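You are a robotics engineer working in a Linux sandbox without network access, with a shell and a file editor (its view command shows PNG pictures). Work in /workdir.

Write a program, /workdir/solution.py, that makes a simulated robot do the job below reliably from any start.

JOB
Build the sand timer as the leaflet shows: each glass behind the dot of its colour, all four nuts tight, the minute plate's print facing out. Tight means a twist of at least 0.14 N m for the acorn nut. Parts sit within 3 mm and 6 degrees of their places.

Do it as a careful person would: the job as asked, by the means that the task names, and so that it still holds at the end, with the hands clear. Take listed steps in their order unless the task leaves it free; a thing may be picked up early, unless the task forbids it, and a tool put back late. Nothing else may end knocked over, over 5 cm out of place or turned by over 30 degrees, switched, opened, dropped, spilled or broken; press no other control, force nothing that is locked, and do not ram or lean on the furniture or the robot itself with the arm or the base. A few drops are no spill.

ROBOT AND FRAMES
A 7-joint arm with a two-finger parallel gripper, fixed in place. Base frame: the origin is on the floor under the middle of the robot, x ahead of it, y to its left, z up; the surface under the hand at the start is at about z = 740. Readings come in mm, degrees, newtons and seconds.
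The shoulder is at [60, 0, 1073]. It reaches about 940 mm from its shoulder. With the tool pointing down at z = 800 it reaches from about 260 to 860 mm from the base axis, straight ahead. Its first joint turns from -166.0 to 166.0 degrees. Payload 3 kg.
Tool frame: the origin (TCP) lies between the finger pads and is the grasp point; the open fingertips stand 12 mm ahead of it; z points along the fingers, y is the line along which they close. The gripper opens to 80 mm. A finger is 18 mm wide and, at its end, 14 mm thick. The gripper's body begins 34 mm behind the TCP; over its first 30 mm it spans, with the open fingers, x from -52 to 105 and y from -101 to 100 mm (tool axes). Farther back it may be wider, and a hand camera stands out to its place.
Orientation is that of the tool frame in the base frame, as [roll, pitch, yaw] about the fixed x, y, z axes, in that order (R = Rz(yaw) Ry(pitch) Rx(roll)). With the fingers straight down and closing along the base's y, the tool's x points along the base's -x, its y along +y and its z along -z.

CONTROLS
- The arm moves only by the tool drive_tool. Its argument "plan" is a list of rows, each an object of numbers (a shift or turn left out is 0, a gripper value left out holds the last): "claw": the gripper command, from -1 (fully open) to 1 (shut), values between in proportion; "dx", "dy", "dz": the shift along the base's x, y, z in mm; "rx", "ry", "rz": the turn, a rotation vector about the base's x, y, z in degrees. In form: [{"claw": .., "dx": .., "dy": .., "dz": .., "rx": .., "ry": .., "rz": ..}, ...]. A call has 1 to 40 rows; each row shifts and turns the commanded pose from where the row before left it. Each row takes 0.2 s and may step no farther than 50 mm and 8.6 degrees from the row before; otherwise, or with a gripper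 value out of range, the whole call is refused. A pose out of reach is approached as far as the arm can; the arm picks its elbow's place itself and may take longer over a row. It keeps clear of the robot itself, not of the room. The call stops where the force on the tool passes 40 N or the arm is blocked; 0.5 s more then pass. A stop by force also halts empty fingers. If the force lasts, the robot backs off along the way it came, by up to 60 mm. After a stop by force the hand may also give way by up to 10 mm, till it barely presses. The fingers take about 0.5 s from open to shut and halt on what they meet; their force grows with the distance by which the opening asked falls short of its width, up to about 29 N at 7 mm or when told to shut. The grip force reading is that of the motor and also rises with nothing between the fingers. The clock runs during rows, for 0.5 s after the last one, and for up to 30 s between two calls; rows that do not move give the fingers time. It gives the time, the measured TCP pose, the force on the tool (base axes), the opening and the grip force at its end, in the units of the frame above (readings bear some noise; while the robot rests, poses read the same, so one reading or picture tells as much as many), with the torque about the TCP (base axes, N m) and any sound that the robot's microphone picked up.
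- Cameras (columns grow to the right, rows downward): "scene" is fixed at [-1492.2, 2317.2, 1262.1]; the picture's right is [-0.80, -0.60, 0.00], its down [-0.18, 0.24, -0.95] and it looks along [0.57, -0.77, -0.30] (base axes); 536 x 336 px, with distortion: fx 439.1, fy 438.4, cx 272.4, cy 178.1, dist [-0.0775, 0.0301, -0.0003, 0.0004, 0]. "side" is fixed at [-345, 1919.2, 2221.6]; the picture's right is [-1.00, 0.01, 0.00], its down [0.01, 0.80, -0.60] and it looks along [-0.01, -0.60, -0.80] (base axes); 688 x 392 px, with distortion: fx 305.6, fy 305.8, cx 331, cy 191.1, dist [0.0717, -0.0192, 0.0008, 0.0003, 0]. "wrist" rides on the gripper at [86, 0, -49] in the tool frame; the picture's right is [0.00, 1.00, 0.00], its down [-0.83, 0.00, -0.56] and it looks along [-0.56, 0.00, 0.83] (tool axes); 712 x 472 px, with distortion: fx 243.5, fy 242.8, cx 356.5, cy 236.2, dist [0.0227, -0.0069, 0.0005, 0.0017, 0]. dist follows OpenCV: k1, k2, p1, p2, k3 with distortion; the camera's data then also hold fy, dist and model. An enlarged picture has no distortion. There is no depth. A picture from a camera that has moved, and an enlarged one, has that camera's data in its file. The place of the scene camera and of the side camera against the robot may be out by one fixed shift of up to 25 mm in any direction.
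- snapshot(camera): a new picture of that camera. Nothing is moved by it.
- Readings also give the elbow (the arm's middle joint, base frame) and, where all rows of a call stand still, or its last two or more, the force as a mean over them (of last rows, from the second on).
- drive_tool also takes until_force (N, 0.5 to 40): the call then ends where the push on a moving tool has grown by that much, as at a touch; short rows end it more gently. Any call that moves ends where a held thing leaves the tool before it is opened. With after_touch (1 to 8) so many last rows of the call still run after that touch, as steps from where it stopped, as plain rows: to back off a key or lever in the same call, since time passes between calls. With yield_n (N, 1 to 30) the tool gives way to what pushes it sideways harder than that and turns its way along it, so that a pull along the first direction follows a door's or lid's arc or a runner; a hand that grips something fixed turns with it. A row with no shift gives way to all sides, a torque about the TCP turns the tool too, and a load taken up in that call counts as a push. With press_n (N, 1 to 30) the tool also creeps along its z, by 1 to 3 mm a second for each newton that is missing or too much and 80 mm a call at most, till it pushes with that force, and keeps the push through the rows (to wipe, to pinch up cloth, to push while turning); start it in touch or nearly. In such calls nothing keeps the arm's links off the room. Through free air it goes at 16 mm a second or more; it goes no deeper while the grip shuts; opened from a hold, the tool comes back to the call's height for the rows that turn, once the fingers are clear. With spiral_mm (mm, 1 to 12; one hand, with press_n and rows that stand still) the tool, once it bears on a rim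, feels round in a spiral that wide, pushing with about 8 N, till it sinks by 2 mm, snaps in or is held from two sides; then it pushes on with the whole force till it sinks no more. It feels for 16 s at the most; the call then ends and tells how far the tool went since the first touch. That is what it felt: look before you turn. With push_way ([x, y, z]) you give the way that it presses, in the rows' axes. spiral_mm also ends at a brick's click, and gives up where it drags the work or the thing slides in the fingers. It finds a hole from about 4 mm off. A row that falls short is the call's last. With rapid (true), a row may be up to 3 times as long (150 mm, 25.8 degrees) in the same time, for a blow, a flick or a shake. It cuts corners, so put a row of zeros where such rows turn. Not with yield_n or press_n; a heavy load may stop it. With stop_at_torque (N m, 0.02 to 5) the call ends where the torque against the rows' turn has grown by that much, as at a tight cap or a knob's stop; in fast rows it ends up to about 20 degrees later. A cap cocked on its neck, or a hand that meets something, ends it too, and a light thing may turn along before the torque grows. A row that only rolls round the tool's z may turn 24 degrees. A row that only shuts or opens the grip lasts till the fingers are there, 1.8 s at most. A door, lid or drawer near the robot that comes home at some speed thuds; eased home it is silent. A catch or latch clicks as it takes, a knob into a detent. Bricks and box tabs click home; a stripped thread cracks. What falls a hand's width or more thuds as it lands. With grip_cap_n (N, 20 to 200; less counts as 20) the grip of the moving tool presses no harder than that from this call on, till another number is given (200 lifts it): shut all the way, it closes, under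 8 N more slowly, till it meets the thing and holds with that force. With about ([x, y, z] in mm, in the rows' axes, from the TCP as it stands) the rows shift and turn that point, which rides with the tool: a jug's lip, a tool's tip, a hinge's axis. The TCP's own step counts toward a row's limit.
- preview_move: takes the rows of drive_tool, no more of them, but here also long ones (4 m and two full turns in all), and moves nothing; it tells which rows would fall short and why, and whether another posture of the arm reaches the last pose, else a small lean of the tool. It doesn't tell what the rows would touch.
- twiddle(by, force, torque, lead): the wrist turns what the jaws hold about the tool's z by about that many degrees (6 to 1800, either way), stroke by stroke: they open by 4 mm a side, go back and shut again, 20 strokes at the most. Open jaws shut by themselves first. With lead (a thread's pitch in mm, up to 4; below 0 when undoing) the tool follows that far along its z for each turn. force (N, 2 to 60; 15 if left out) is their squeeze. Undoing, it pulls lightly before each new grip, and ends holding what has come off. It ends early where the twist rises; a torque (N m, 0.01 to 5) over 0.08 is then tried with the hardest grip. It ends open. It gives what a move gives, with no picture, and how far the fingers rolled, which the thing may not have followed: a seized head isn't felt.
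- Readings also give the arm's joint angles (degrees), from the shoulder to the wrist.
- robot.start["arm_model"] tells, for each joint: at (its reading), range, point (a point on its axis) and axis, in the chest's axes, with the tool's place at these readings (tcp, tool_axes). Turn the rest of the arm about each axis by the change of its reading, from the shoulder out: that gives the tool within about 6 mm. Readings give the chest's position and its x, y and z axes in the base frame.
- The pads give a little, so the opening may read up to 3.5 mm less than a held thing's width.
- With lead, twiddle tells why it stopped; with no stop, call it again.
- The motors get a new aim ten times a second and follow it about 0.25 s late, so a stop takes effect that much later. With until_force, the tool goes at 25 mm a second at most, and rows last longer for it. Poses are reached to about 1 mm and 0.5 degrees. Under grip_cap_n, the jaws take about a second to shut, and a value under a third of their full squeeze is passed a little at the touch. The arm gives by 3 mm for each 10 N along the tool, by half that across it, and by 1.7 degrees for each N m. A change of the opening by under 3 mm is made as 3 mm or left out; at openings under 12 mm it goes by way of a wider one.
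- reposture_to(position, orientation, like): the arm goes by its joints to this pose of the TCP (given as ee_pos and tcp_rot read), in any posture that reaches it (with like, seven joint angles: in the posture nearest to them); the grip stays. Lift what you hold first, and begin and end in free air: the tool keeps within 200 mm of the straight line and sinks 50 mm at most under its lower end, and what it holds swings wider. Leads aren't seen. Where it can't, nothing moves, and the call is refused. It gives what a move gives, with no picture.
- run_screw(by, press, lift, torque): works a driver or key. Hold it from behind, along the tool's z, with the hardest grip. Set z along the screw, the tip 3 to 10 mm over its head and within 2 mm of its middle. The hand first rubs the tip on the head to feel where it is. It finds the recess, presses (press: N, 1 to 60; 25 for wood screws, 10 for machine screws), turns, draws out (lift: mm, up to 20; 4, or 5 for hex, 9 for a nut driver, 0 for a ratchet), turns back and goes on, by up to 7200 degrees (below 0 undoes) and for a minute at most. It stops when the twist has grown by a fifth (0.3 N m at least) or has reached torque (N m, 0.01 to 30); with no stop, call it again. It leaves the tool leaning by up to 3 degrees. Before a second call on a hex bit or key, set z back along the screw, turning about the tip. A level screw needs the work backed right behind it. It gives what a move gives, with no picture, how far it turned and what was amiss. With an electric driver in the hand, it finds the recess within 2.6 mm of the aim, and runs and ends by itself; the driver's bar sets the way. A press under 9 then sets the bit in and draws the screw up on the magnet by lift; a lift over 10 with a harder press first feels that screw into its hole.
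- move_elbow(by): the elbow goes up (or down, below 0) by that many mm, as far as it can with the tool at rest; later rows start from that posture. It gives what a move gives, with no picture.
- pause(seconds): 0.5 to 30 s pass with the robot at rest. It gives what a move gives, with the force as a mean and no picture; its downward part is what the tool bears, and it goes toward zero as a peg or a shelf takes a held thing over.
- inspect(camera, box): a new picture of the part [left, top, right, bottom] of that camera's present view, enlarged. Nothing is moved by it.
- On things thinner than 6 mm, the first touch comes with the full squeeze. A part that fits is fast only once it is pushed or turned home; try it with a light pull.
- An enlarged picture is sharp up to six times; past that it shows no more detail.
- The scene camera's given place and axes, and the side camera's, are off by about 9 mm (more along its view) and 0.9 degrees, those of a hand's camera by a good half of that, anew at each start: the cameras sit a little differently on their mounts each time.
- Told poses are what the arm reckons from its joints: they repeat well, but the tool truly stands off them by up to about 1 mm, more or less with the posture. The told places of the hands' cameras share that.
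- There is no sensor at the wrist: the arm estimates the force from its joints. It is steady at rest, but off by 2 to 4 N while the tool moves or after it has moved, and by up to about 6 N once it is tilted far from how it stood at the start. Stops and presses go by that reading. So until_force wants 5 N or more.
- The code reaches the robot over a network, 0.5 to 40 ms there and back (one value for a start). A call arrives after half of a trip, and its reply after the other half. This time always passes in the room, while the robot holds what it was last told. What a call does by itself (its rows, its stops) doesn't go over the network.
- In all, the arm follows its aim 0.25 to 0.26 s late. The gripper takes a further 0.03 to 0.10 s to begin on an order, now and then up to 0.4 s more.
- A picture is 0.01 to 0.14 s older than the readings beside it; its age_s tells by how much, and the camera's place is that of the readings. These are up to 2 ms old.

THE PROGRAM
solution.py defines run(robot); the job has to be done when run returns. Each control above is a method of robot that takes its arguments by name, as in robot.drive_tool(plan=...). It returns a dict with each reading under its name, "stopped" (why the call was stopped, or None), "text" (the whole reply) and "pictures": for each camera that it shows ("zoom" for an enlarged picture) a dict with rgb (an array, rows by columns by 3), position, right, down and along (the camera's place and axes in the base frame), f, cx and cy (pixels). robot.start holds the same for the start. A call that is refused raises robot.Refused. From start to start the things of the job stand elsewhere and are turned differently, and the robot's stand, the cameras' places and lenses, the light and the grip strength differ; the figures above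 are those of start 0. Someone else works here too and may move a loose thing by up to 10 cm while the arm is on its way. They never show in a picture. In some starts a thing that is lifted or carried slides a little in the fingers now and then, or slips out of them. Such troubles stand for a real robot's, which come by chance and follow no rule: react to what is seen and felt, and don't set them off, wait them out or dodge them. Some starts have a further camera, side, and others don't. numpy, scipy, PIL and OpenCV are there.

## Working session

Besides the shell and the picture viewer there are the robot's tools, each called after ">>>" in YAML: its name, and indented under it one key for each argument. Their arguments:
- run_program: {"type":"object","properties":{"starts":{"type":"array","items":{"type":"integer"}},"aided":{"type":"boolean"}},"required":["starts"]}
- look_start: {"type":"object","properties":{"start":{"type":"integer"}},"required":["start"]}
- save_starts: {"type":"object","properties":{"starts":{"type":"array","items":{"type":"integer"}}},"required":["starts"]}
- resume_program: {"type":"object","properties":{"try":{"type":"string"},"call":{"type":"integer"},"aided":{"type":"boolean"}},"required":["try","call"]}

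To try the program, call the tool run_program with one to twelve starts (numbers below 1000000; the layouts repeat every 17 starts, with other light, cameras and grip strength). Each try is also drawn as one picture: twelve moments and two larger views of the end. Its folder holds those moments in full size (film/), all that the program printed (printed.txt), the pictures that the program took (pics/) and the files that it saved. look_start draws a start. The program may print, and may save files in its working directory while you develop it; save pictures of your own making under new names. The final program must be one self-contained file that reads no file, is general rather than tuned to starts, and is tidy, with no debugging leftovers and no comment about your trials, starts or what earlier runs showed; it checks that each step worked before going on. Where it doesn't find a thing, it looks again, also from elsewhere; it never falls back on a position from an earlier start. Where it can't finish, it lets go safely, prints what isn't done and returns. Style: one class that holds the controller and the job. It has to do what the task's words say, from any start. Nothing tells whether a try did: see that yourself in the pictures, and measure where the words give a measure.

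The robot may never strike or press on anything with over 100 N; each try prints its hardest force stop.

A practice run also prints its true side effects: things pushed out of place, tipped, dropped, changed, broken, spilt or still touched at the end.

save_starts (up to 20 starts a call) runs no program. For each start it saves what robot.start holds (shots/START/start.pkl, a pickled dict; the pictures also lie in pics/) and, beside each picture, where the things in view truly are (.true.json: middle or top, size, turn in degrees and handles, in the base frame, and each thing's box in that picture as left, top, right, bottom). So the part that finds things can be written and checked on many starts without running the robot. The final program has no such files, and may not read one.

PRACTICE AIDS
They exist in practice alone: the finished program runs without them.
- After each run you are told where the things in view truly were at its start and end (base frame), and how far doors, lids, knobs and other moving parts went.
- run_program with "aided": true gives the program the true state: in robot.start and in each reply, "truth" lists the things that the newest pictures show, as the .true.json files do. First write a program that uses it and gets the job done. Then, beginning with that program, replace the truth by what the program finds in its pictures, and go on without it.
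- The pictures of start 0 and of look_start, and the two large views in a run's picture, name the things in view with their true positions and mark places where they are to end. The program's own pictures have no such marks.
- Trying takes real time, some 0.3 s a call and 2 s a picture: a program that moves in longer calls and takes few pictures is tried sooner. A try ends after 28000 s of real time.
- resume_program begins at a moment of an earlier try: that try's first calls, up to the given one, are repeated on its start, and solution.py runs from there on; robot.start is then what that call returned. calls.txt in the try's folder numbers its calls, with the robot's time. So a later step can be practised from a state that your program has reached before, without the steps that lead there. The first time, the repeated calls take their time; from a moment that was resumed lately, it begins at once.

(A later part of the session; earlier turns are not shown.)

View /workdir/v/a.png

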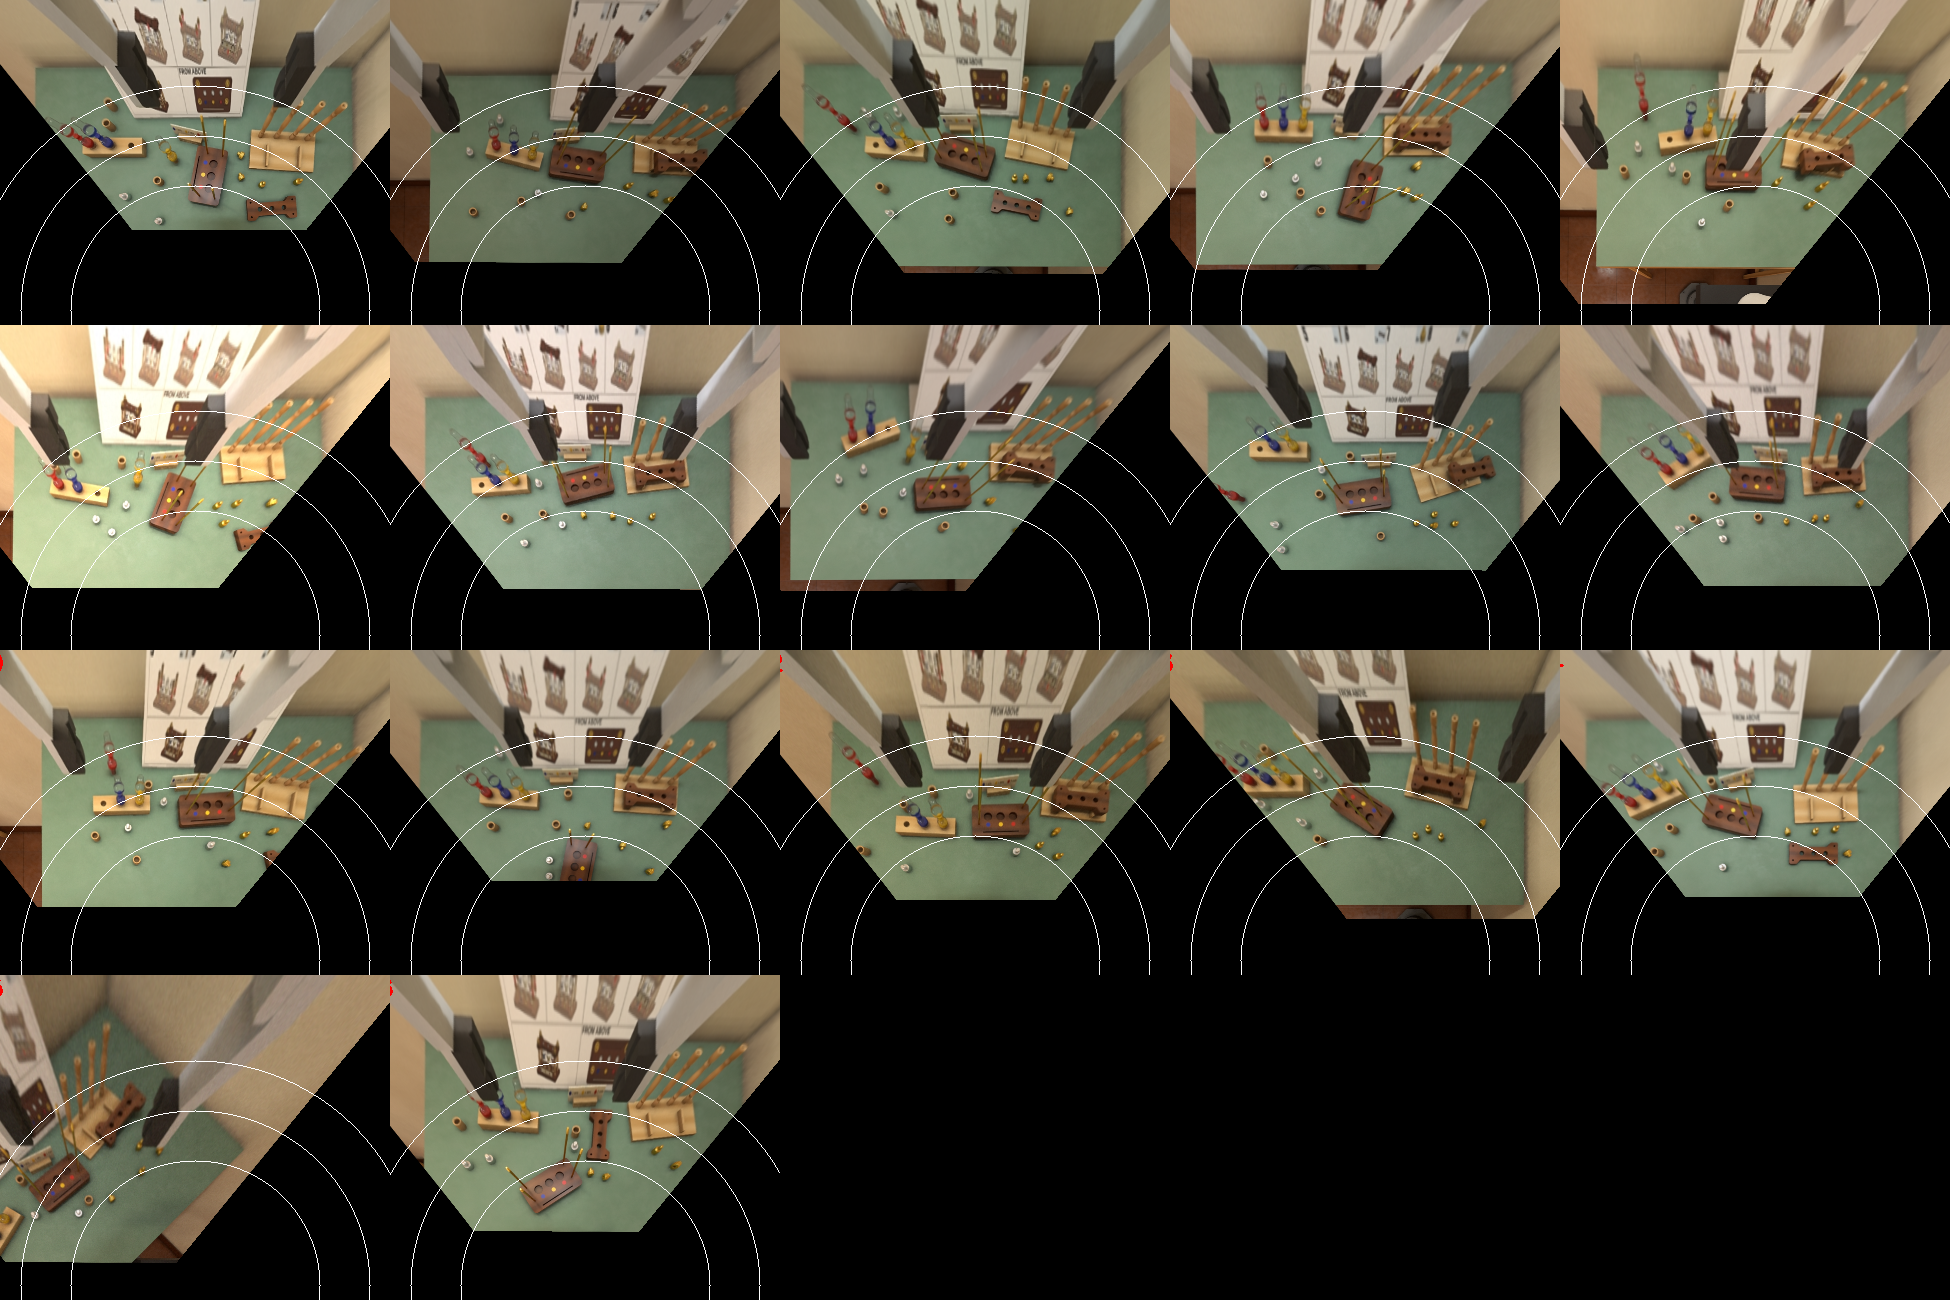

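>>> run_program:
  starts: [0,1,2,3,4,5,6,7,8,9,10,11]
  aided: true

```text
start 0: the program ran to its end; ended at 48 s after 62 calls; force stops 0; side effects: none; picture: runs/013_start0/film.png
truly, at the start (base frame, mm): timer base middle [591.0, -55.0, 808.0], turned 169.0 degrees; cork seat middle [575.0, 134.0, 750.0], turned 59.0 degrees; blue sand glass middle [705.0, 300.0, 793.0], turned 90.0 degrees; steel cap middle [424.0, 133.0, 753.0], turned -48.0 degrees; cork seat middle [870.0, 317.0, 750.0], turned 102.0 degrees; yellow sand glass middle [660.0, 74.0, 787.0], turned 147.0 degrees; steel cap middle [518.0, 261.0, 753.0], turned -25.0 degrees; cork seat middle [791.0, 323.0, 750.0], turned 147.0 degrees; red sand glass middle [705.0, 370.0, 793.0], turned 90.0 degrees; steel cap middle [498.0, 351.0, 753.0], turned -31.0 degrees; spindle middle [752.0, -257.0, 796.0], turned 86.0 degrees; spindle middle [748.0, -317.0, 796.0], turned 86.0 degrees; spindle middle [744.0, -376.0, 796.0], turned 86.0 degrees; spindle middle [740.0, -436.0, 796.0], turned 86.0 degrees; timer top middle [470.0, -298.0, 746.0], turned 94.0 degrees; minute plate middle [750.0, 11.0, 761.0], turned -104.0 degrees
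truly, at the end (base frame, mm): timer base middle [591.0, -55.0, 808.0], turned 169.0 degrees; cork seat middle [575.0, 134.0, 750.0], turned 59.0 degrees; blue sand glass middle [705.0, 300.0, 793.0], turned 90.0 degrees; steel cap middle [424.0, 133.0, 753.0], turned -48.0 degrees; cork seat middle [870.0, 317.0, 750.0], turned 102.0 degrees; yellow sand glass middle [660.0, 74.0, 787.0], turned 147.0 degrees; steel cap middle [518.0, 261.0, 753.0], turned -25.0 degrees; cork seat middle [791.0, 323.0, 750.0], turned 147.0 degrees; red sand glass middle [705.0, 370.0, 793.0], turned 90.0 degrees; steel cap middle [498.0, 351.0, 753.0], turned -31.0 degrees; spindle middle [752.0, -257.0, 796.0], turned 86.0 degrees; spindle middle [748.0, -317.0, 796.0], turned 86.0 degrees; spindle middle [744.0, -376.0, 796.0], turned 86.0 degrees; spindle middle [740.0, -436.0, 796.0], turned 86.0 degrees; timer top middle [470.0, -298.0, 746.0], turned 94.0 degrees; minute plate middle [750.0, 11.0, 761.0], turned -104.0 degrees

start 1: the program ran to its end; ended at 48 s after 62 calls; force stops 0; side effects: none; picture: runs/013_start1/film.png
truly, at the start (base frame, mm): timer base middle [646.0, 38.0, 808.0], turned -99.0 degrees; cork seat middle [446.0, 65.0, 750.0], turned -165.0 degrees; blue sand glass middle [687.0, 285.0, 793.0], turned 75.0 degrees; steel cap middle [534.0, 192.0, 753.0], turned -13.0 degrees; cork seat middle [458.0, 445.0, 750.0], turned 51.0 degrees; yellow sand glass middle [668.0, 217.0, 793.0], turned 75.0 degrees; steel cap middle [698.0, 462.0, 753.0], turned -86.0 degrees; cork seat middle [501.0, 258.0, 750.0], turned -62.0 degrees; red sand glass middle [705.0, 352.0, 793.0], turned 75.0 degrees; steel cap middle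 [826.0, 343.0, 753.0], turned -173.0 degrees; spindle middle [747.0, -237.0, 796.0], turned 87.0 degrees; spindle middle [744.0, -297.0, 796.0], turned 87.0 degrees; spindle middle [740.0, -356.0, 796.0], turned 87.0 degrees; spindle middle [737.0, -416.0, 796.0], turned 87.0 degrees; timer top middle [650.0, -353.0, 764.0], turned 90.0 degrees; minute plate middle [763.0, 71.0, 761.0], turned -86.0 degrees
truly, at the end (base frame, mm): timer base middle [646.0, 38.0, 808.0], turned -99.0 degrees; cork seat middle [446.0, 65.0, 750.0], turned -165.0 degrees; blue sand glass middle [687.0, 285.0, 793.0], turned 75.0 degrees; steel cap middle [534.0, 192.0, 753.0], turned -13.0 degrees; cork seat middle [458.0, 445.0, 750.0], turned 51.0 degrees; yellow sand glass middle [668.0, 217.0, 793.0], turned 75.0 degrees; steel cap middle [698.0, 462.0, 753.0], turned -86.0 degrees; cork seat middle [501.0, 258.0, 750.0], turned -62.0 degrees; red sand glass middle [705.0, 352.0, 793.0], turned 75.0 degrees; steel cap middle [826.0, 343.0, 753.0], turned -173.0 degrees; spindle middle [747.0, -237.0, 796.0], turned 87.0 degrees; spindle middle [744.0, -297.0, 796.0], turned 87.0 degrees; spindle middle [740.0, -356.0, 796.0], turned 87.0 degrees; spindle middle [737.0, -416.0, 796.0], turned 87.0 degrees; timer top middle [650.0, -353.0, 764.0], turned 90.0 degrees; minute plate middle [763.0, 71.0, 761.0], turned -86.0 degrees

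start 2: the program ran to its end; ended at 49 s after 62 calls; force stops 0; side effects: none; picture: runs/013_start2/film.png
truly, at the start (base frame, mm): timer base middle [656.0, 33.0, 808.0], turned 73.0 degrees; cork seat middle [516.0, 80.0, 750.0], turned 98.0 degrees; blue sand glass middle [687.0, 297.0, 793.0], turned 86.0 degrees; steel cap middle [821.0, 290.0, 753.0], turned 11.0 degrees; cork seat middle [537.0, 353.0, 750.0], turned -40.0 degrees; yellow sand glass middle [681.0, 227.0, 793.0], turned 86.0 degrees; steel cap middle [439.0, 318.0, 753.0], turned -148.0 degrees; cork seat middle [417.0, 95.0, 750.0], turned 4.0 degrees; red sand glass middle [774.0, 476.0, 787.0], turned 25.0 degrees; steel cap middle [818.0, 406.0, 753.0], turned -161.0 degrees; spindle middle [781.0, -175.0, 796.0], turned 79.0 degrees; spindle middle [770.0, -234.0, 796.0], turned 79.0 degrees; spindle middle [758.0, -292.0, 796.0], turned 79.0 degrees; spindle middle [747.0, -351.0, 796.0], turned 79.0 degrees; timer top middle [473.0, -163.0, 746.0], turned 79.0 degrees; minute plate middle [780.0, 50.0, 761.0], turned -90.0 degrees
truly, at the end (base frame, mm): timer base middle [656.0, 33.0, 808.0], turned 73.0 degrees; cork seat middle [516.0, 80.0, 750.0], turned 98.0 degrees; blue sand glass middle [687.0, 297.0, 793.0], turned 86.0 degrees; cork seat middle [537.0, 353.0, 750.0], turned -40.0 degrees; yellow sand glass middle [681.0, 227.0, 793.0], turned 86.0 degrees; steel cap middle [439.0, 318.0, 753.0], turned -148.0 degrees; cork seat middle [417.0, 95.0, 750.0], turned 4.0 degrees; red sand glass middle [774.0, 476.0, 787.0], turned 25.0 degrees; steel cap middle [818.0, 406.0, 753.0], turned -161.0 degrees; spindle middle [781.0, -175.0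, 796.0], turned 79.0 degrees; spindle middle [770.0, -234.0, 796.0], turned 79.0 degrees; timer top middle [473.0, -163.0, 746.0], turned 79.0 degrees; minute plate middle [780.0, 50.0, 761.0], turned -90.0 degrees; acorn nut middle [577.0, -154.0, 754.0], turned 102.0 degrees; slotted block middle [780.0, 50.0, 747.0], turned -90.0 degrees; timer leaflet middle [932.0, 35.0, 873.0], turned -92.0 degrees

start 3: the program ran to its end; ended at 48 s after 62 calls; force stops 0; side effects: none; picture: runs/013_start3/film.png
truly, at the start (base frame, mm): timer base middle [519.0, 35.0, 808.0], turned -15.0 degrees; cork seat middle [634.0, 387.0, 750.0], turned 111.0 degrees; blue sand glass middle [752.0, 327.0, 793.0], turned 88.0 degrees; steel cap middle [567.0, 282.0, 753.0], turned 61.0 degrees; cork seat middle [442.0, 184.0, 750.0], turned 61.0 degrees; yellow sand glass middle [750.0, 257.0, 793.0], turned 88.0 degrees; steel cap middle [507.0, 404.0, 753.0], turned 117.0 degrees; cork seat middle [512.0, 263.0, 750.0], turned 122.0 degrees; red sand glass middle [754.0, 397.0, 793.0], turned 88.0 degrees; steel cap middle [628.0, 194.0, 753.0], turned -142.0 degrees; spindle middle [791.0, -101.0, 796.0], turned 90.0 degrees; spindle middle [791.0, -161.0, 796.0], turned 90.0 degrees; spindle middle [790.0, -221.0, 796.0], turned 90.0 degrees; spindle middle [790.0, -281.0, 796.0], turned 90.0 degrees; timer top middle [713.0, -191.0, 764.0], turned -90.0 degrees; minute plate middle [759.0, 82.0, 761.0], turned -103.0 degrees
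truly, at the end (base frame, mm): timer base middle [519.0, 35.0, 808.0], turned -15.0 degrees; cork seat middle [634.0, 387.0, 750.0], turned 111.0 degrees; blue sand glass middle [752.0, 327.0, 793.0], turned 88.0 degrees; steel cap middle [567.0, 282.0, 753.0], turned 61.0 degrees; cork seat middle [442.0, 184.0, 750.0], turned 61.0 degrees; yellow sand glass middle [750.0, 257.0, 793.0], turned 88.0 degrees; steel cap middle [507.0, 404.0, 753.0], turned 117.0 degrees; cork seat middle [512.0, 263.0, 750.0], turned 122.0 degrees; red sand glass middle [754.0, 397.0, 793.0], turned 88.0 degrees; steel cap middle [628.0, 194.0, 753.0], turned -142.0 degrees; spindle middle [791.0, -101.0, 796.0], turned 90.0 degrees; spindle middle [791.0, -161.0, 796.0], turned 90.0 degrees; spindle middle [790.0, -221.0, 796.0], turned 90.0 degrees; spindle middle [790.0, -281.0, 796.0], turned 90.0 degrees; timer top middle [713.0, -191.0, 764.0], turned -90.0 degrees; minute plate middle [759.0, 82.0, 761.0], turned -103.0 degrees

start 4: the program ran to its end; ended at 45 s after 62 calls; force stops 0; side effects: none; picture: runs/013_start4/film.png
truly, at the start (base frame, mm): timer base middle [596.0, 95.0, 808.0], turned -90.0 degrees; cork seat middle [580.0, 275.0, 750.0], turned -3.0 degrees; blue sand glass middle [725.0, 271.0, 793.0], turned 99.0 degrees; steel cap middle [689.0, 461.0, 753.0], turned -18.0 degrees; cork seat middle [598.0, 514.0, 750.0], turned -179.0 degrees; yellow sand glass middle [735.0, 201.0, 793.0], turned 99.0 degrees; steel cap middle [610.0, 330.0, 753.0], turned -23.0 degrees; cork seat middle [471.0, 112.0, 750.0], turned -6.0 degrees; red sand glass middle [830.0, 437.0, 787.0], turned -12.0 degrees; steel cap middle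 [402.0, 216.0, 753.0], turned 45.0 degrees; spindle middle [758.0, -162.0, 796.0], turned 80.0 degrees; spindle middle [748.0, -221.0, 796.0], turned 80.0 degrees; spindle middle [738.0, -280.0, 796.0], turned 80.0 degrees; spindle middle [728.0, -339.0, 796.0], turned 80.0 degrees; timer top middle [639.0, -255.0, 764.0], turned 96.0 degrees; acorn nut middle [565.0, -81.0, 754.0], turned 62.0 degrees
truly, at the end (base frame, mm): timer base middle [596.0, 95.0, 808.0], turned -90.0 degrees; cork seat middle [580.0, 275.0, 750.0], turned -3.0 degrees; blue sand glass middle [725.0, 271.0, 793.0], turned 99.0 degrees; steel cap middle [689.0, 461.0, 753.0], turned -18.0 degrees; yellow sand glass middle [735.0, 201.0, 793.0], turned 99.0 degrees; cork seat middle [471.0, 112.0, 750.0], turned -6.0 degrees; red sand glass middle [830.0, 437.0, 787.0], turned -12.0 degrees; steel cap middle [402.0, 216.0, 753.0], turned 45.0 degrees; spindle middle [758.0, -162.0, 796.0], turned 80.0 degrees; spindle middle [748.0, -221.0, 796.0], turned 80.0 degrees; spindle middle [738.0, -280.0, 796.0], turned 80.0 degrees; spindle middle [728.0, -339.0, 796.0], turned 80.0 degrees; timer top middle [639.0, -255.0, 764.0], turned 96.0 degrees; minute plate middle [742.0, 38.0, 761.0], turned -67.0 degrees; acorn nut middle [565.0, -81.0, 754.0], turned 62.0 degrees; slotted block middle [742.0, 38.0, 747.0], turned -67.0 degrees

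start 5: the program ran to its end; ended at 48 s after 62 calls; force stops 0; side effects: none; picture: runs/013_start5/film.png
truly, at the start (base frame, mm): timer base middle [587.0, 99.0, 808.0], turned 159.0 degrees; cork seat middle [728.0, 553.0, 750.0], turned 177.0 degrees; blue sand glass middle [634.0, 455.0, 793.0], turned 80.0 degrees; steel cap middle [526.0, 394.0, 753.0], turned -176.0 degrees; cork seat middle [751.0, 294.0, 750.0], turned -4.0 degrees; yellow sand glass middle [673.0, 234.0, 787.0], turned 53.0 degrees; steel cap middle [581.0, 278.0, 753.0], turned 100.0 degrees; cork seat middle [775.0, 468.0, 750.0], turned -93.0 degrees; red sand glass middle [646.0, 524.0, 793.0], turned 80.0 degrees; steel cap middle [477.0, 333.0, 753.0], turned 60.0 degrees; spindle middle [804.0, -136.0, 796.0], turned 94.0 degrees; spindle middle [809.0, -196.0, 796.0], turned 94.0 degrees; spindle middle [813.0, -256.0, 796.0], turned 94.0 degrees; spindle middle [818.0, -316.0, 796.0], turned 94.0 degrees; timer top middle [467.0, -255.0, 746.0], turned -76.0 degrees; minute plate middle [760.0, 120.0, 761.0], turned -85.0 degrees
truly, at the end (base frame, mm): timer base middle [587.0, 99.0, 808.0], turned 159.0 degrees; cork seat middle [728.0, 553.0, 750.0], turned 177.0 degrees; blue sand glass middle [634.0, 455.0, 793.0], turned 80.0 degrees; steel cap middle [526.0, 394.0, 753.0], turned -176.0 degrees; cork seat middle [751.0, 294.0, 750.0], turned -4.0 degrees; yellow sand glass middle [673.0, 234.0, 787.0], turned 53.0 degrees; steel cap middle [581.0, 278.0, 753.0], turned 100.0 degrees; cork seat middle [775.0, 468.0, 750.0], turned -93.0 degrees; red sand glass middle [646.0, 524.0, 793.0], turned 80.0 degrees; steel cap middle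 [477.0, 333.0, 753.0], turned 60.0 degrees; spindle middle [804.0, -136.0, 796.0], turned 94.0 degrees; spindle middle [809.0, -196.0, 796.0], turned 94.0 degrees; spindle middle [813.0, -256.0, 796.0], turned 94.0 degrees; spindle middle [818.0, -316.0, 796.0], turned 94.0 degrees; timer top middle [467.0, -255.0, 746.0], turned -76.0 degrees; minute plate middle [760.0, 120.0, 761.0], turned -85.0 degrees

start 6: the program ran to its end; ended at 49 s after 62 calls; force stops 0; side effects: none; picture: runs/013_start6/film.png
truly, at the start (base frame, mm): timer base middle [656.0, 7.0, 808.0], turned 104.0 degrees; cork seat middle [758.0, 175.0, 750.0], turned 138.0 degrees; blue sand glass middle [654.0, 347.0, 793.0], turned 94.0 degrees; steel cap middle [659.0, 195.0, 753.0], turned 18.0 degrees; cork seat middle [522.0, 325.0, 750.0], turned 24.0 degrees; yellow sand glass middle [659.0, 277.0, 793.0], turned 94.0 degrees; steel cap middle [422.0, 252.0, 753.0], turned 0.0 degrees; cork seat middle [536.0, 176.0, 750.0], turned 161.0 degrees; red sand glass middle [746.0, 412.0, 787.0], turned -155.0 degrees; steel cap middle [495.0, 101.0, 753.0], turned 103.0 degrees; spindle middle [754.0, -180.0, 796.0], turned 97.0 degrees; spindle middle [761.0, -239.0, 796.0], turned 97.0 degrees; spindle middle [768.0, -299.0, 796.0], turned 97.0 degrees; spindle middle [775.0, -358.0, 796.0], turned 97.0 degrees; timer top middle [687.0, -278.0, 764.0], turned -83.0 degrees; minute plate middle [780.0, 50.0, 761.0], turned -90.0 degrees
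truly, at the end (base frame, mm): timer base middle [656.0, 7.0, 808.0], turned 104.0 degrees; blue sand glass middle [654.0, 347.0, 793.0], turned 94.0 degrees; steel cap middle [659.0, 195.0, 753.0], turned 18.0 degrees; cork seat middle [522.0, 325.0, 750.0], turned 24.0 degrees; yellow sand glass middle [659.0, 277.0, 793.0], turned 94.0 degrees; steel cap middle [422.0, 252.0, 753.0], turned 0.0 degrees; cork seat middle [536.0, 176.0, 750.0], turned 161.0 degrees; red sand glass middle [746.0, 412.0, 787.0], turned -155.0 degrees; steel cap middle [495.0, 101.0, 753.0], turned 103.0 degrees; spindle middle [754.0, -180.0, 796.0], turned 97.0 degrees; spindle middle [761.0, -239.0, 796.0], turned 97.0 degrees; spindle middle [768.0, -299.0, 796.0], turned 97.0 degrees; spindle middle [775.0, -358.0, 796.0], turned 97.0 degrees; timer top middle [687.0, -278.0, 764.0], turned -83.0 degrees; minute plate middle [780.0, 50.0, 761.0], turned -90.0 degrees; acorn nut middle [537.0, 19.0, 750.0], turned 118.0 degrees

start 7: the program ran to its end; ended at 49 s after 62 calls; force stops 0; side effects: none; picture: runs/013_start7/film.png
truly, at the start (base frame, mm): timer base middle [620.0, 135.0, 808.0], turned 94.0 degrees; cork seat middle [546.0, 363.0, 750.0], turned -5.0 degrees; blue sand glass middle [838.0, 410.0, 793.0], turned 111.0 degrees; steel cap middle [671.0, 534.0, 753.0], turned 166.0 degrees; cork seat middle [491.0, 128.0, 750.0], turned 143.0 degrees; yellow sand glass middle [764.0, 262.0, 787.0], turned -94.0 degrees; steel cap middle [709.0, 438.0, 753.0], turned -161.0 degrees; cork seat middle [562.0, 437.0, 750.0], turned 103.0 degrees; red sand glass middle [813.0, 476.0, 793.0], turned 111.0 degrees; steel cap middle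 [621.0, 287.0, 753.0], turned -91.0 degrees; spindle middle [807.0, -106.0, 796.0], turned 89.0 degrees; spindle middle [806.0, -166.0, 796.0], turned 89.0 degrees; spindle middle [804.0, -226.0, 796.0], turned 89.0 degrees; spindle middle [803.0, -286.0, 796.0], turned 89.0 degrees; timer top middle [713.0, -189.0, 764.0], turned 84.0 degrees; minute plate middle [805.0, 148.0, 761.0], turned -91.0 degrees
truly, at the end (base frame, mm): timer base middle [620.0, 135.0, 808.0], turned 94.0 degrees; cork seat middle [546.0, 363.0, 750.0], turned -5.0 degrees; blue sand glass middle [838.0, 410.0, 793.0], turned 111.0 degrees; steel cap middle [671.0, 534.0, 753.0], turned 166.0 degrees; cork seat middle [491.0, 128.0, 750.0], turned 143.0 degrees; yellow sand glass middle [764.0, 262.0, 787.0], turned -94.0 degrees; steel cap middle [709.0, 438.0, 753.0], turned -161.0 degrees; cork seat middle [562.0, 437.0, 750.0], turned 103.0 degrees; red sand glass middle [813.0, 476.0, 793.0], turned 111.0 degrees; steel cap middle [621.0, 287.0, 753.0], turned -91.0 degrees; spindle middle [807.0, -106.0, 796.0], turned 89.0 degrees; spindle middle [806.0, -166.0, 796.0], turned 89.0 degrees; spindle middle [804.0, -226.0, 796.0], turned 89.0 degrees; spindle middle [803.0, -286.0, 796.0], turned 89.0 degrees; timer top middle [713.0, -189.0, 764.0], turned 84.0 degrees; minute plate middle [805.0, 148.0, 761.0], turned -91.0 degrees

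start 8: the program ran to its end; ended at 48 s after 62 calls; force stops 0; side effects: none; picture: runs/013_start8/film.png
truly, at the start (base frame, mm): timer base middle [605.0, 2.0, 808.0], turned -81.0 degrees; cork seat middle [613.0, 169.0, 750.0], turned 146.0 degrees; blue sand glass middle [783.0, 325.0, 793.0], turned 89.0 degrees; steel cap middle [496.0, 342.0, 753.0], turned -21.0 degrees; cork seat middle [759.0, 51.0, 750.0], turned -26.0 degrees; yellow sand glass middle [783.0, 255.0, 793.0], turned 89.0 degrees; steel cap middle [399.0, 317.0, 753.0], turned 25.0 degrees; cork seat middle [452.0, -68.0, 750.0], turned 112.0 degrees; red sand glass middle [600.0, 486.0, 787.0], turned -178.0 degrees; steel cap middle [710.0, 162.0, 753.0], turned -126.0 degrees; spindle middle [719.0, -221.0, 796.0], turned 108.0 degrees; spindle middle [737.0, -278.0, 796.0], turned 108.0 degrees; spindle middle [756.0, -335.0, 796.0], turned 108.0 degrees; spindle middle [775.0, -392.0, 796.0], turned 108.0 degrees; timer top middle [702.0, -418.0, 760.0], turned -72.0 degrees; minute plate middle [747.0, -60.0, 761.0], turned -86.0 degrees
truly, at the end (base frame, mm): timer base middle [605.0, 2.0, 808.0], turned -81.0 degrees; cork seat middle [613.0, 169.0, 750.0], turned 146.0 degrees; blue sand glass middle [783.0, 325.0, 793.0], turned 89.0 degrees; steel cap middle [496.0, 342.0, 753.0], turned -21.0 degrees; cork seat middle [759.0, 51.0, 750.0], turned -26.0 degrees; yellow sand glass middle [783.0, 255.0, 793.0], turned 89.0 degrees; steel cap middle [399.0, 317.0, 753.0], turned 25.0 degrees; cork seat middle [452.0, -68.0, 750.0], turned 112.0 degrees; red sand glass middle [600.0, 486.0, 787.0], turned -178.0 degrees; steel cap middle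 [710.0, 162.0, 753.0], turned -126.0 degrees; spindle middle [719.0, -221.0, 796.0], turned 108.0 degrees; spindle middle [737.0, -278.0, 796.0], turned 108.0 degrees; spindle middle [756.0, -335.0, 796.0], turned 108.0 degrees; timer top middle [702.0, -418.0, 760.0], turned -72.0 degrees; minute plate middle [747.0, -60.0, 761.0], turned -86.0 degrees; slotted block middle [747.0, -60.0, 747.0], turned -86.0 degrees

start 9: the program ran to its end; ended at 48 s after 62 calls; force stops 0; side effects: none; picture: runs/013_start9/film.png
truly, at the start (base frame, mm): timer base middle [656.0, -17.0, 808.0], turned -95.0 degrees; cork seat middle [603.0, 155.0, 750.0], turned -39.0 degrees; blue sand glass middle [731.0, 256.0, 793.0], turned 125.0 degrees; steel cap middle [440.0, 118.0, 753.0], turned 158.0 degrees; cork seat middle [518.0, 230.0, 750.0], turned -119.0 degrees; yellow sand glass middle [771.0, 198.0, 793.0], turned 125.0 degrees; steel cap middle [504.0, 129.0, 753.0], turned 45.0 degrees; cork seat middle [523.0, -18.0, 750.0], turned -31.0 degrees; red sand glass middle [691.0, 314.0, 793.0], turned 125.0 degrees; steel cap middle [479.0, 282.0, 753.0], turned -9.0 degrees; spindle middle [751.0, -224.0, 796.0], turned 95.0 degrees; spindle middle [756.0, -283.0, 796.0], turned 95.0 degrees; spindle middle [761.0, -343.0, 796.0], turned 95.0 degrees; timer top middle [681.0, -320.0, 764.0], turned -85.0 degrees; minute plate middle [764.0, -69.0, 761.0], turned -96.0 degrees; acorn nut middle [512.0, -128.0, 754.0], turned 111.0 degrees
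truly, at the end (base frame, mm): timer base middle [656.0, -17.0, 808.0], turned -95.0 degrees; cork seat middle [603.0, 155.0, 750.0], turned -39.0 degrees; blue sand glass middle [731.0, 256.0, 793.0], turned 125.0 degrees; steel cap middle [440.0, 118.0, 753.0], turned 158.0 degrees; cork seat middle [518.0, 230.0, 750.0], turned -119.0 degrees; yellow sand glass middle [771.0, 198.0, 793.0], turned 125.0 degrees; steel cap middle [504.0, 129.0, 753.0], turned 45.0 degrees; cork seat middle [523.0, -18.0, 750.0], turned -31.0 degrees; red sand glass middle [691.0, 314.0, 793.0], turned 125.0 degrees; steel cap middle [479.0, 282.0, 753.0], turned -9.0 degrees; spindle middle [751.0, -224.0, 796.0], turned 95.0 degrees; spindle middle [756.0, -283.0, 796.0], turned 95.0 degrees; spindle middle [761.0, -343.0, 796.0], turned 95.0 degrees; timer top middle [681.0, -320.0, 764.0], turned -85.0 degrees; minute plate middle [764.0, -69.0, 761.0], turned -96.0 degrees; acorn nut middle [512.0, -128.0, 754.0], turned 111.0 degrees

start 10: the program ran to its end; ended at 49 s after 62 calls; force stops 0; side effects: none; picture: runs/013_start10/film.png
truly, at the start (base frame, mm): timer base middle [648.0, -29.0, 808.0], turned -86.0 degrees; cork seat middle [742.0, 196.0, 750.0], turned -117.0 degrees; blue sand glass middle [670.0, 300.0, 793.0], turned 91.0 degrees; steel cap middle [679.0, 135.0, 753.0], turned -62.0 degrees; cork seat middle [452.0, 240.0, 750.0], turned -81.0 degrees; yellow sand glass middle [671.0, 230.0, 793.0], turned 91.0 degrees; steel cap middle [579.0, 274.0, 753.0], turned 143.0 degrees; cork seat middle [545.0, 403.0, 750.0], turned -3.0 degrees; red sand glass middle [810.0, 334.0, 787.0], turned -115.0 degrees; steel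 cap middle [511.0, -50.0, 753.0], turned 22.0 degrees; spindle middle [774.0, -231.0, 796.0], turned 81.0 degrees; spindle middle [764.0, -291.0, 796.0], turned 81.0 degrees; spindle middle [755.0, -350.0, 796.0], turned 81.0 degrees; spindle middle [745.0, -409.0, 796.0], turned 81.0 degrees; timer top middle [465.0, -372.0, 746.0], turned -77.0 degrees; minute plate middle [757.0, 43.0, 761.0], turned -85.0 degrees
truly, at the end (base frame, mm): timer base middle [648.0, -29.0, 808.0], turned -86.0 degrees; cork seat middle [742.0, 196.0, 750.0], turned -117.0 degrees; blue sand glass middle [670.0, 300.0, 793.0], turned 91.0 degrees; steel cap middle [679.0, 135.0, 753.0], turned -62.0 degrees; cork seat middle [452.0, 240.0, 750.0], turned -81.0 degrees; yellow sand glass middle [671.0, 230.0, 793.0], turned 91.0 degrees; steel cap middle [579.0, 274.0, 753.0], turned 143.0 degrees; cork seat middle [545.0, 403.0, 750.0], turned -3.0 degrees; red sand glass middle [810.0, 334.0, 787.0], turned -115.0 degrees; steel cap middle [511.0, -50.0, 753.0], turned 22.0 degrees; spindle middle [774.0, -231.0, 796.0], turned 81.0 degrees; spindle middle [764.0, -291.0, 796.0], turned 81.0 degrees; spindle middle [755.0, -350.0, 796.0], turned 81.0 degrees; spindle middle [745.0, -409.0, 796.0], turned 81.0 degrees; timer top middle [465.0, -372.0, 746.0], turned -77.0 degrees; minute plate middle [757.0, 43.0, 761.0], turned -85.0 degrees

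start 11: the program ran to its end; ended at 45 s after 59 calls; force stops 0; side effects: none; picture: runs/013_start11/film.png
truly, at the start (base frame, mm): timer base middle [429.0, 37.0, 808.0], turned -11.0 degrees; cork seat middle [589.0, 368.0, 750.0], turned 78.0 degrees; blue sand glass middle [700.0, 301.0, 793.0], turned 86.0 degrees; steel cap middle [458.0, 146.0, 753.0], turned 5.0 degrees; cork seat middle [715.0, 74.0, 750.0], turned 75.0 degrees; yellow sand glass middle [694.0, 231.0, 793.0], turned 86.0 degrees; steel cap middle [396.0, 148.0, 753.0], turned 68.0 degrees; cork seat middle [595.0, 120.0, 750.0], turned 92.0 degrees; red sand glass middle [705.0, 371.0, 793.0], turned 86.0 degrees; steel cap middle [878.0, 344.0, 753.0], turned 23.0 degrees; spindle middle [780.0, -150.0, 796.0], turned 86.0 degrees; spindle middle [776.0, -210.0, 796.0], turned 86.0 degrees; spindle middle [772.0, -270.0, 796.0], turned 86.0 degrees; spindle middle [768.0, -330.0, 796.0], turned 86.0 degrees; timer top middle [697.0, -235.0, 764.0], turned -94.0 degrees; minute plate middle [785.0, 101.0, 761.0], turned -89.0 degrees
truly, at the end (base frame, mm): timer base middle [429.0, 37.0, 808.0], turned -11.0 degrees; cork seat middle [589.0, 368.0, 750.0], turned 78.0 degrees; blue sand glass middle [700.0, 301.0, 793.0], turned 86.0 degrees; steel cap middle [458.0, 146.0, 753.0], turned 5.0 degrees; cork seat middle [715.0, 74.0, 750.0], turned 75.0 degrees; yellow sand glass middle [694.0, 231.0, 793.0], turned 86.0 degrees; steel cap middle [396.0, 148.0, 753.0], turned 68.0 degrees; cork seat middle [595.0, 120.0, 750.0], turned 92.0 degrees; red sand glass middle [705.0, 371.0, 793.0], turned 86.0 degrees; steel cap middle [878.0, 344.0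, 753.0], turned 23.0 degrees; spindle middle [780.0, -150.0, 796.0], turned 86.0 degrees; spindle middle [776.0, -210.0, 796.0], turned 86.0 degrees; spindle middle [772.0, -270.0, 796.0], turned 86.0 degrees; spindle middle [768.0, -330.0, 796.0], turned 86.0 degrees; timer top middle [697.0, -235.0, 764.0], turned -94.0 degrees; minute plate middle [785.0, 101.0, 761.0], turned -89.0 degrees
```

```bash
tail -30 /tmp/mon.txt
```

```text
13:33:22 0 229 0.00 0.00 0.00 1/125 2385
13:33:42 0 227 0.00 0.00 0.00 1/125 2392
13:34:02 12 539 0.00 0.00 0.00 2/142 2432
13:34:22 12 555 0.07 0.02 0.00 2/142 2439
13:34:42 24 811 0.13 0.03 0.01 1/158 2478
13:35:02 24 826 0.29 0.08 0.02 2/158 2485
13:35:22 36 1092 0.21 0.07 0.02 1/176 2526
13:35:42 36 1127 0.15 0.06 0.02 2/176 2533
13:36:02 24 935 0.41 0.13 0.04 2/164 2540
13:36:22 24 906 0.43 0.15 0.05 1/160 2583
13:36:42 12 672 0.30 0.14 0.05 1/148 2591
13:37:02 12 631 0.22 0.13 0.05 2/144 2634
13:37:22 0 382 0.23 0.14 0.05 2/131 2650
```

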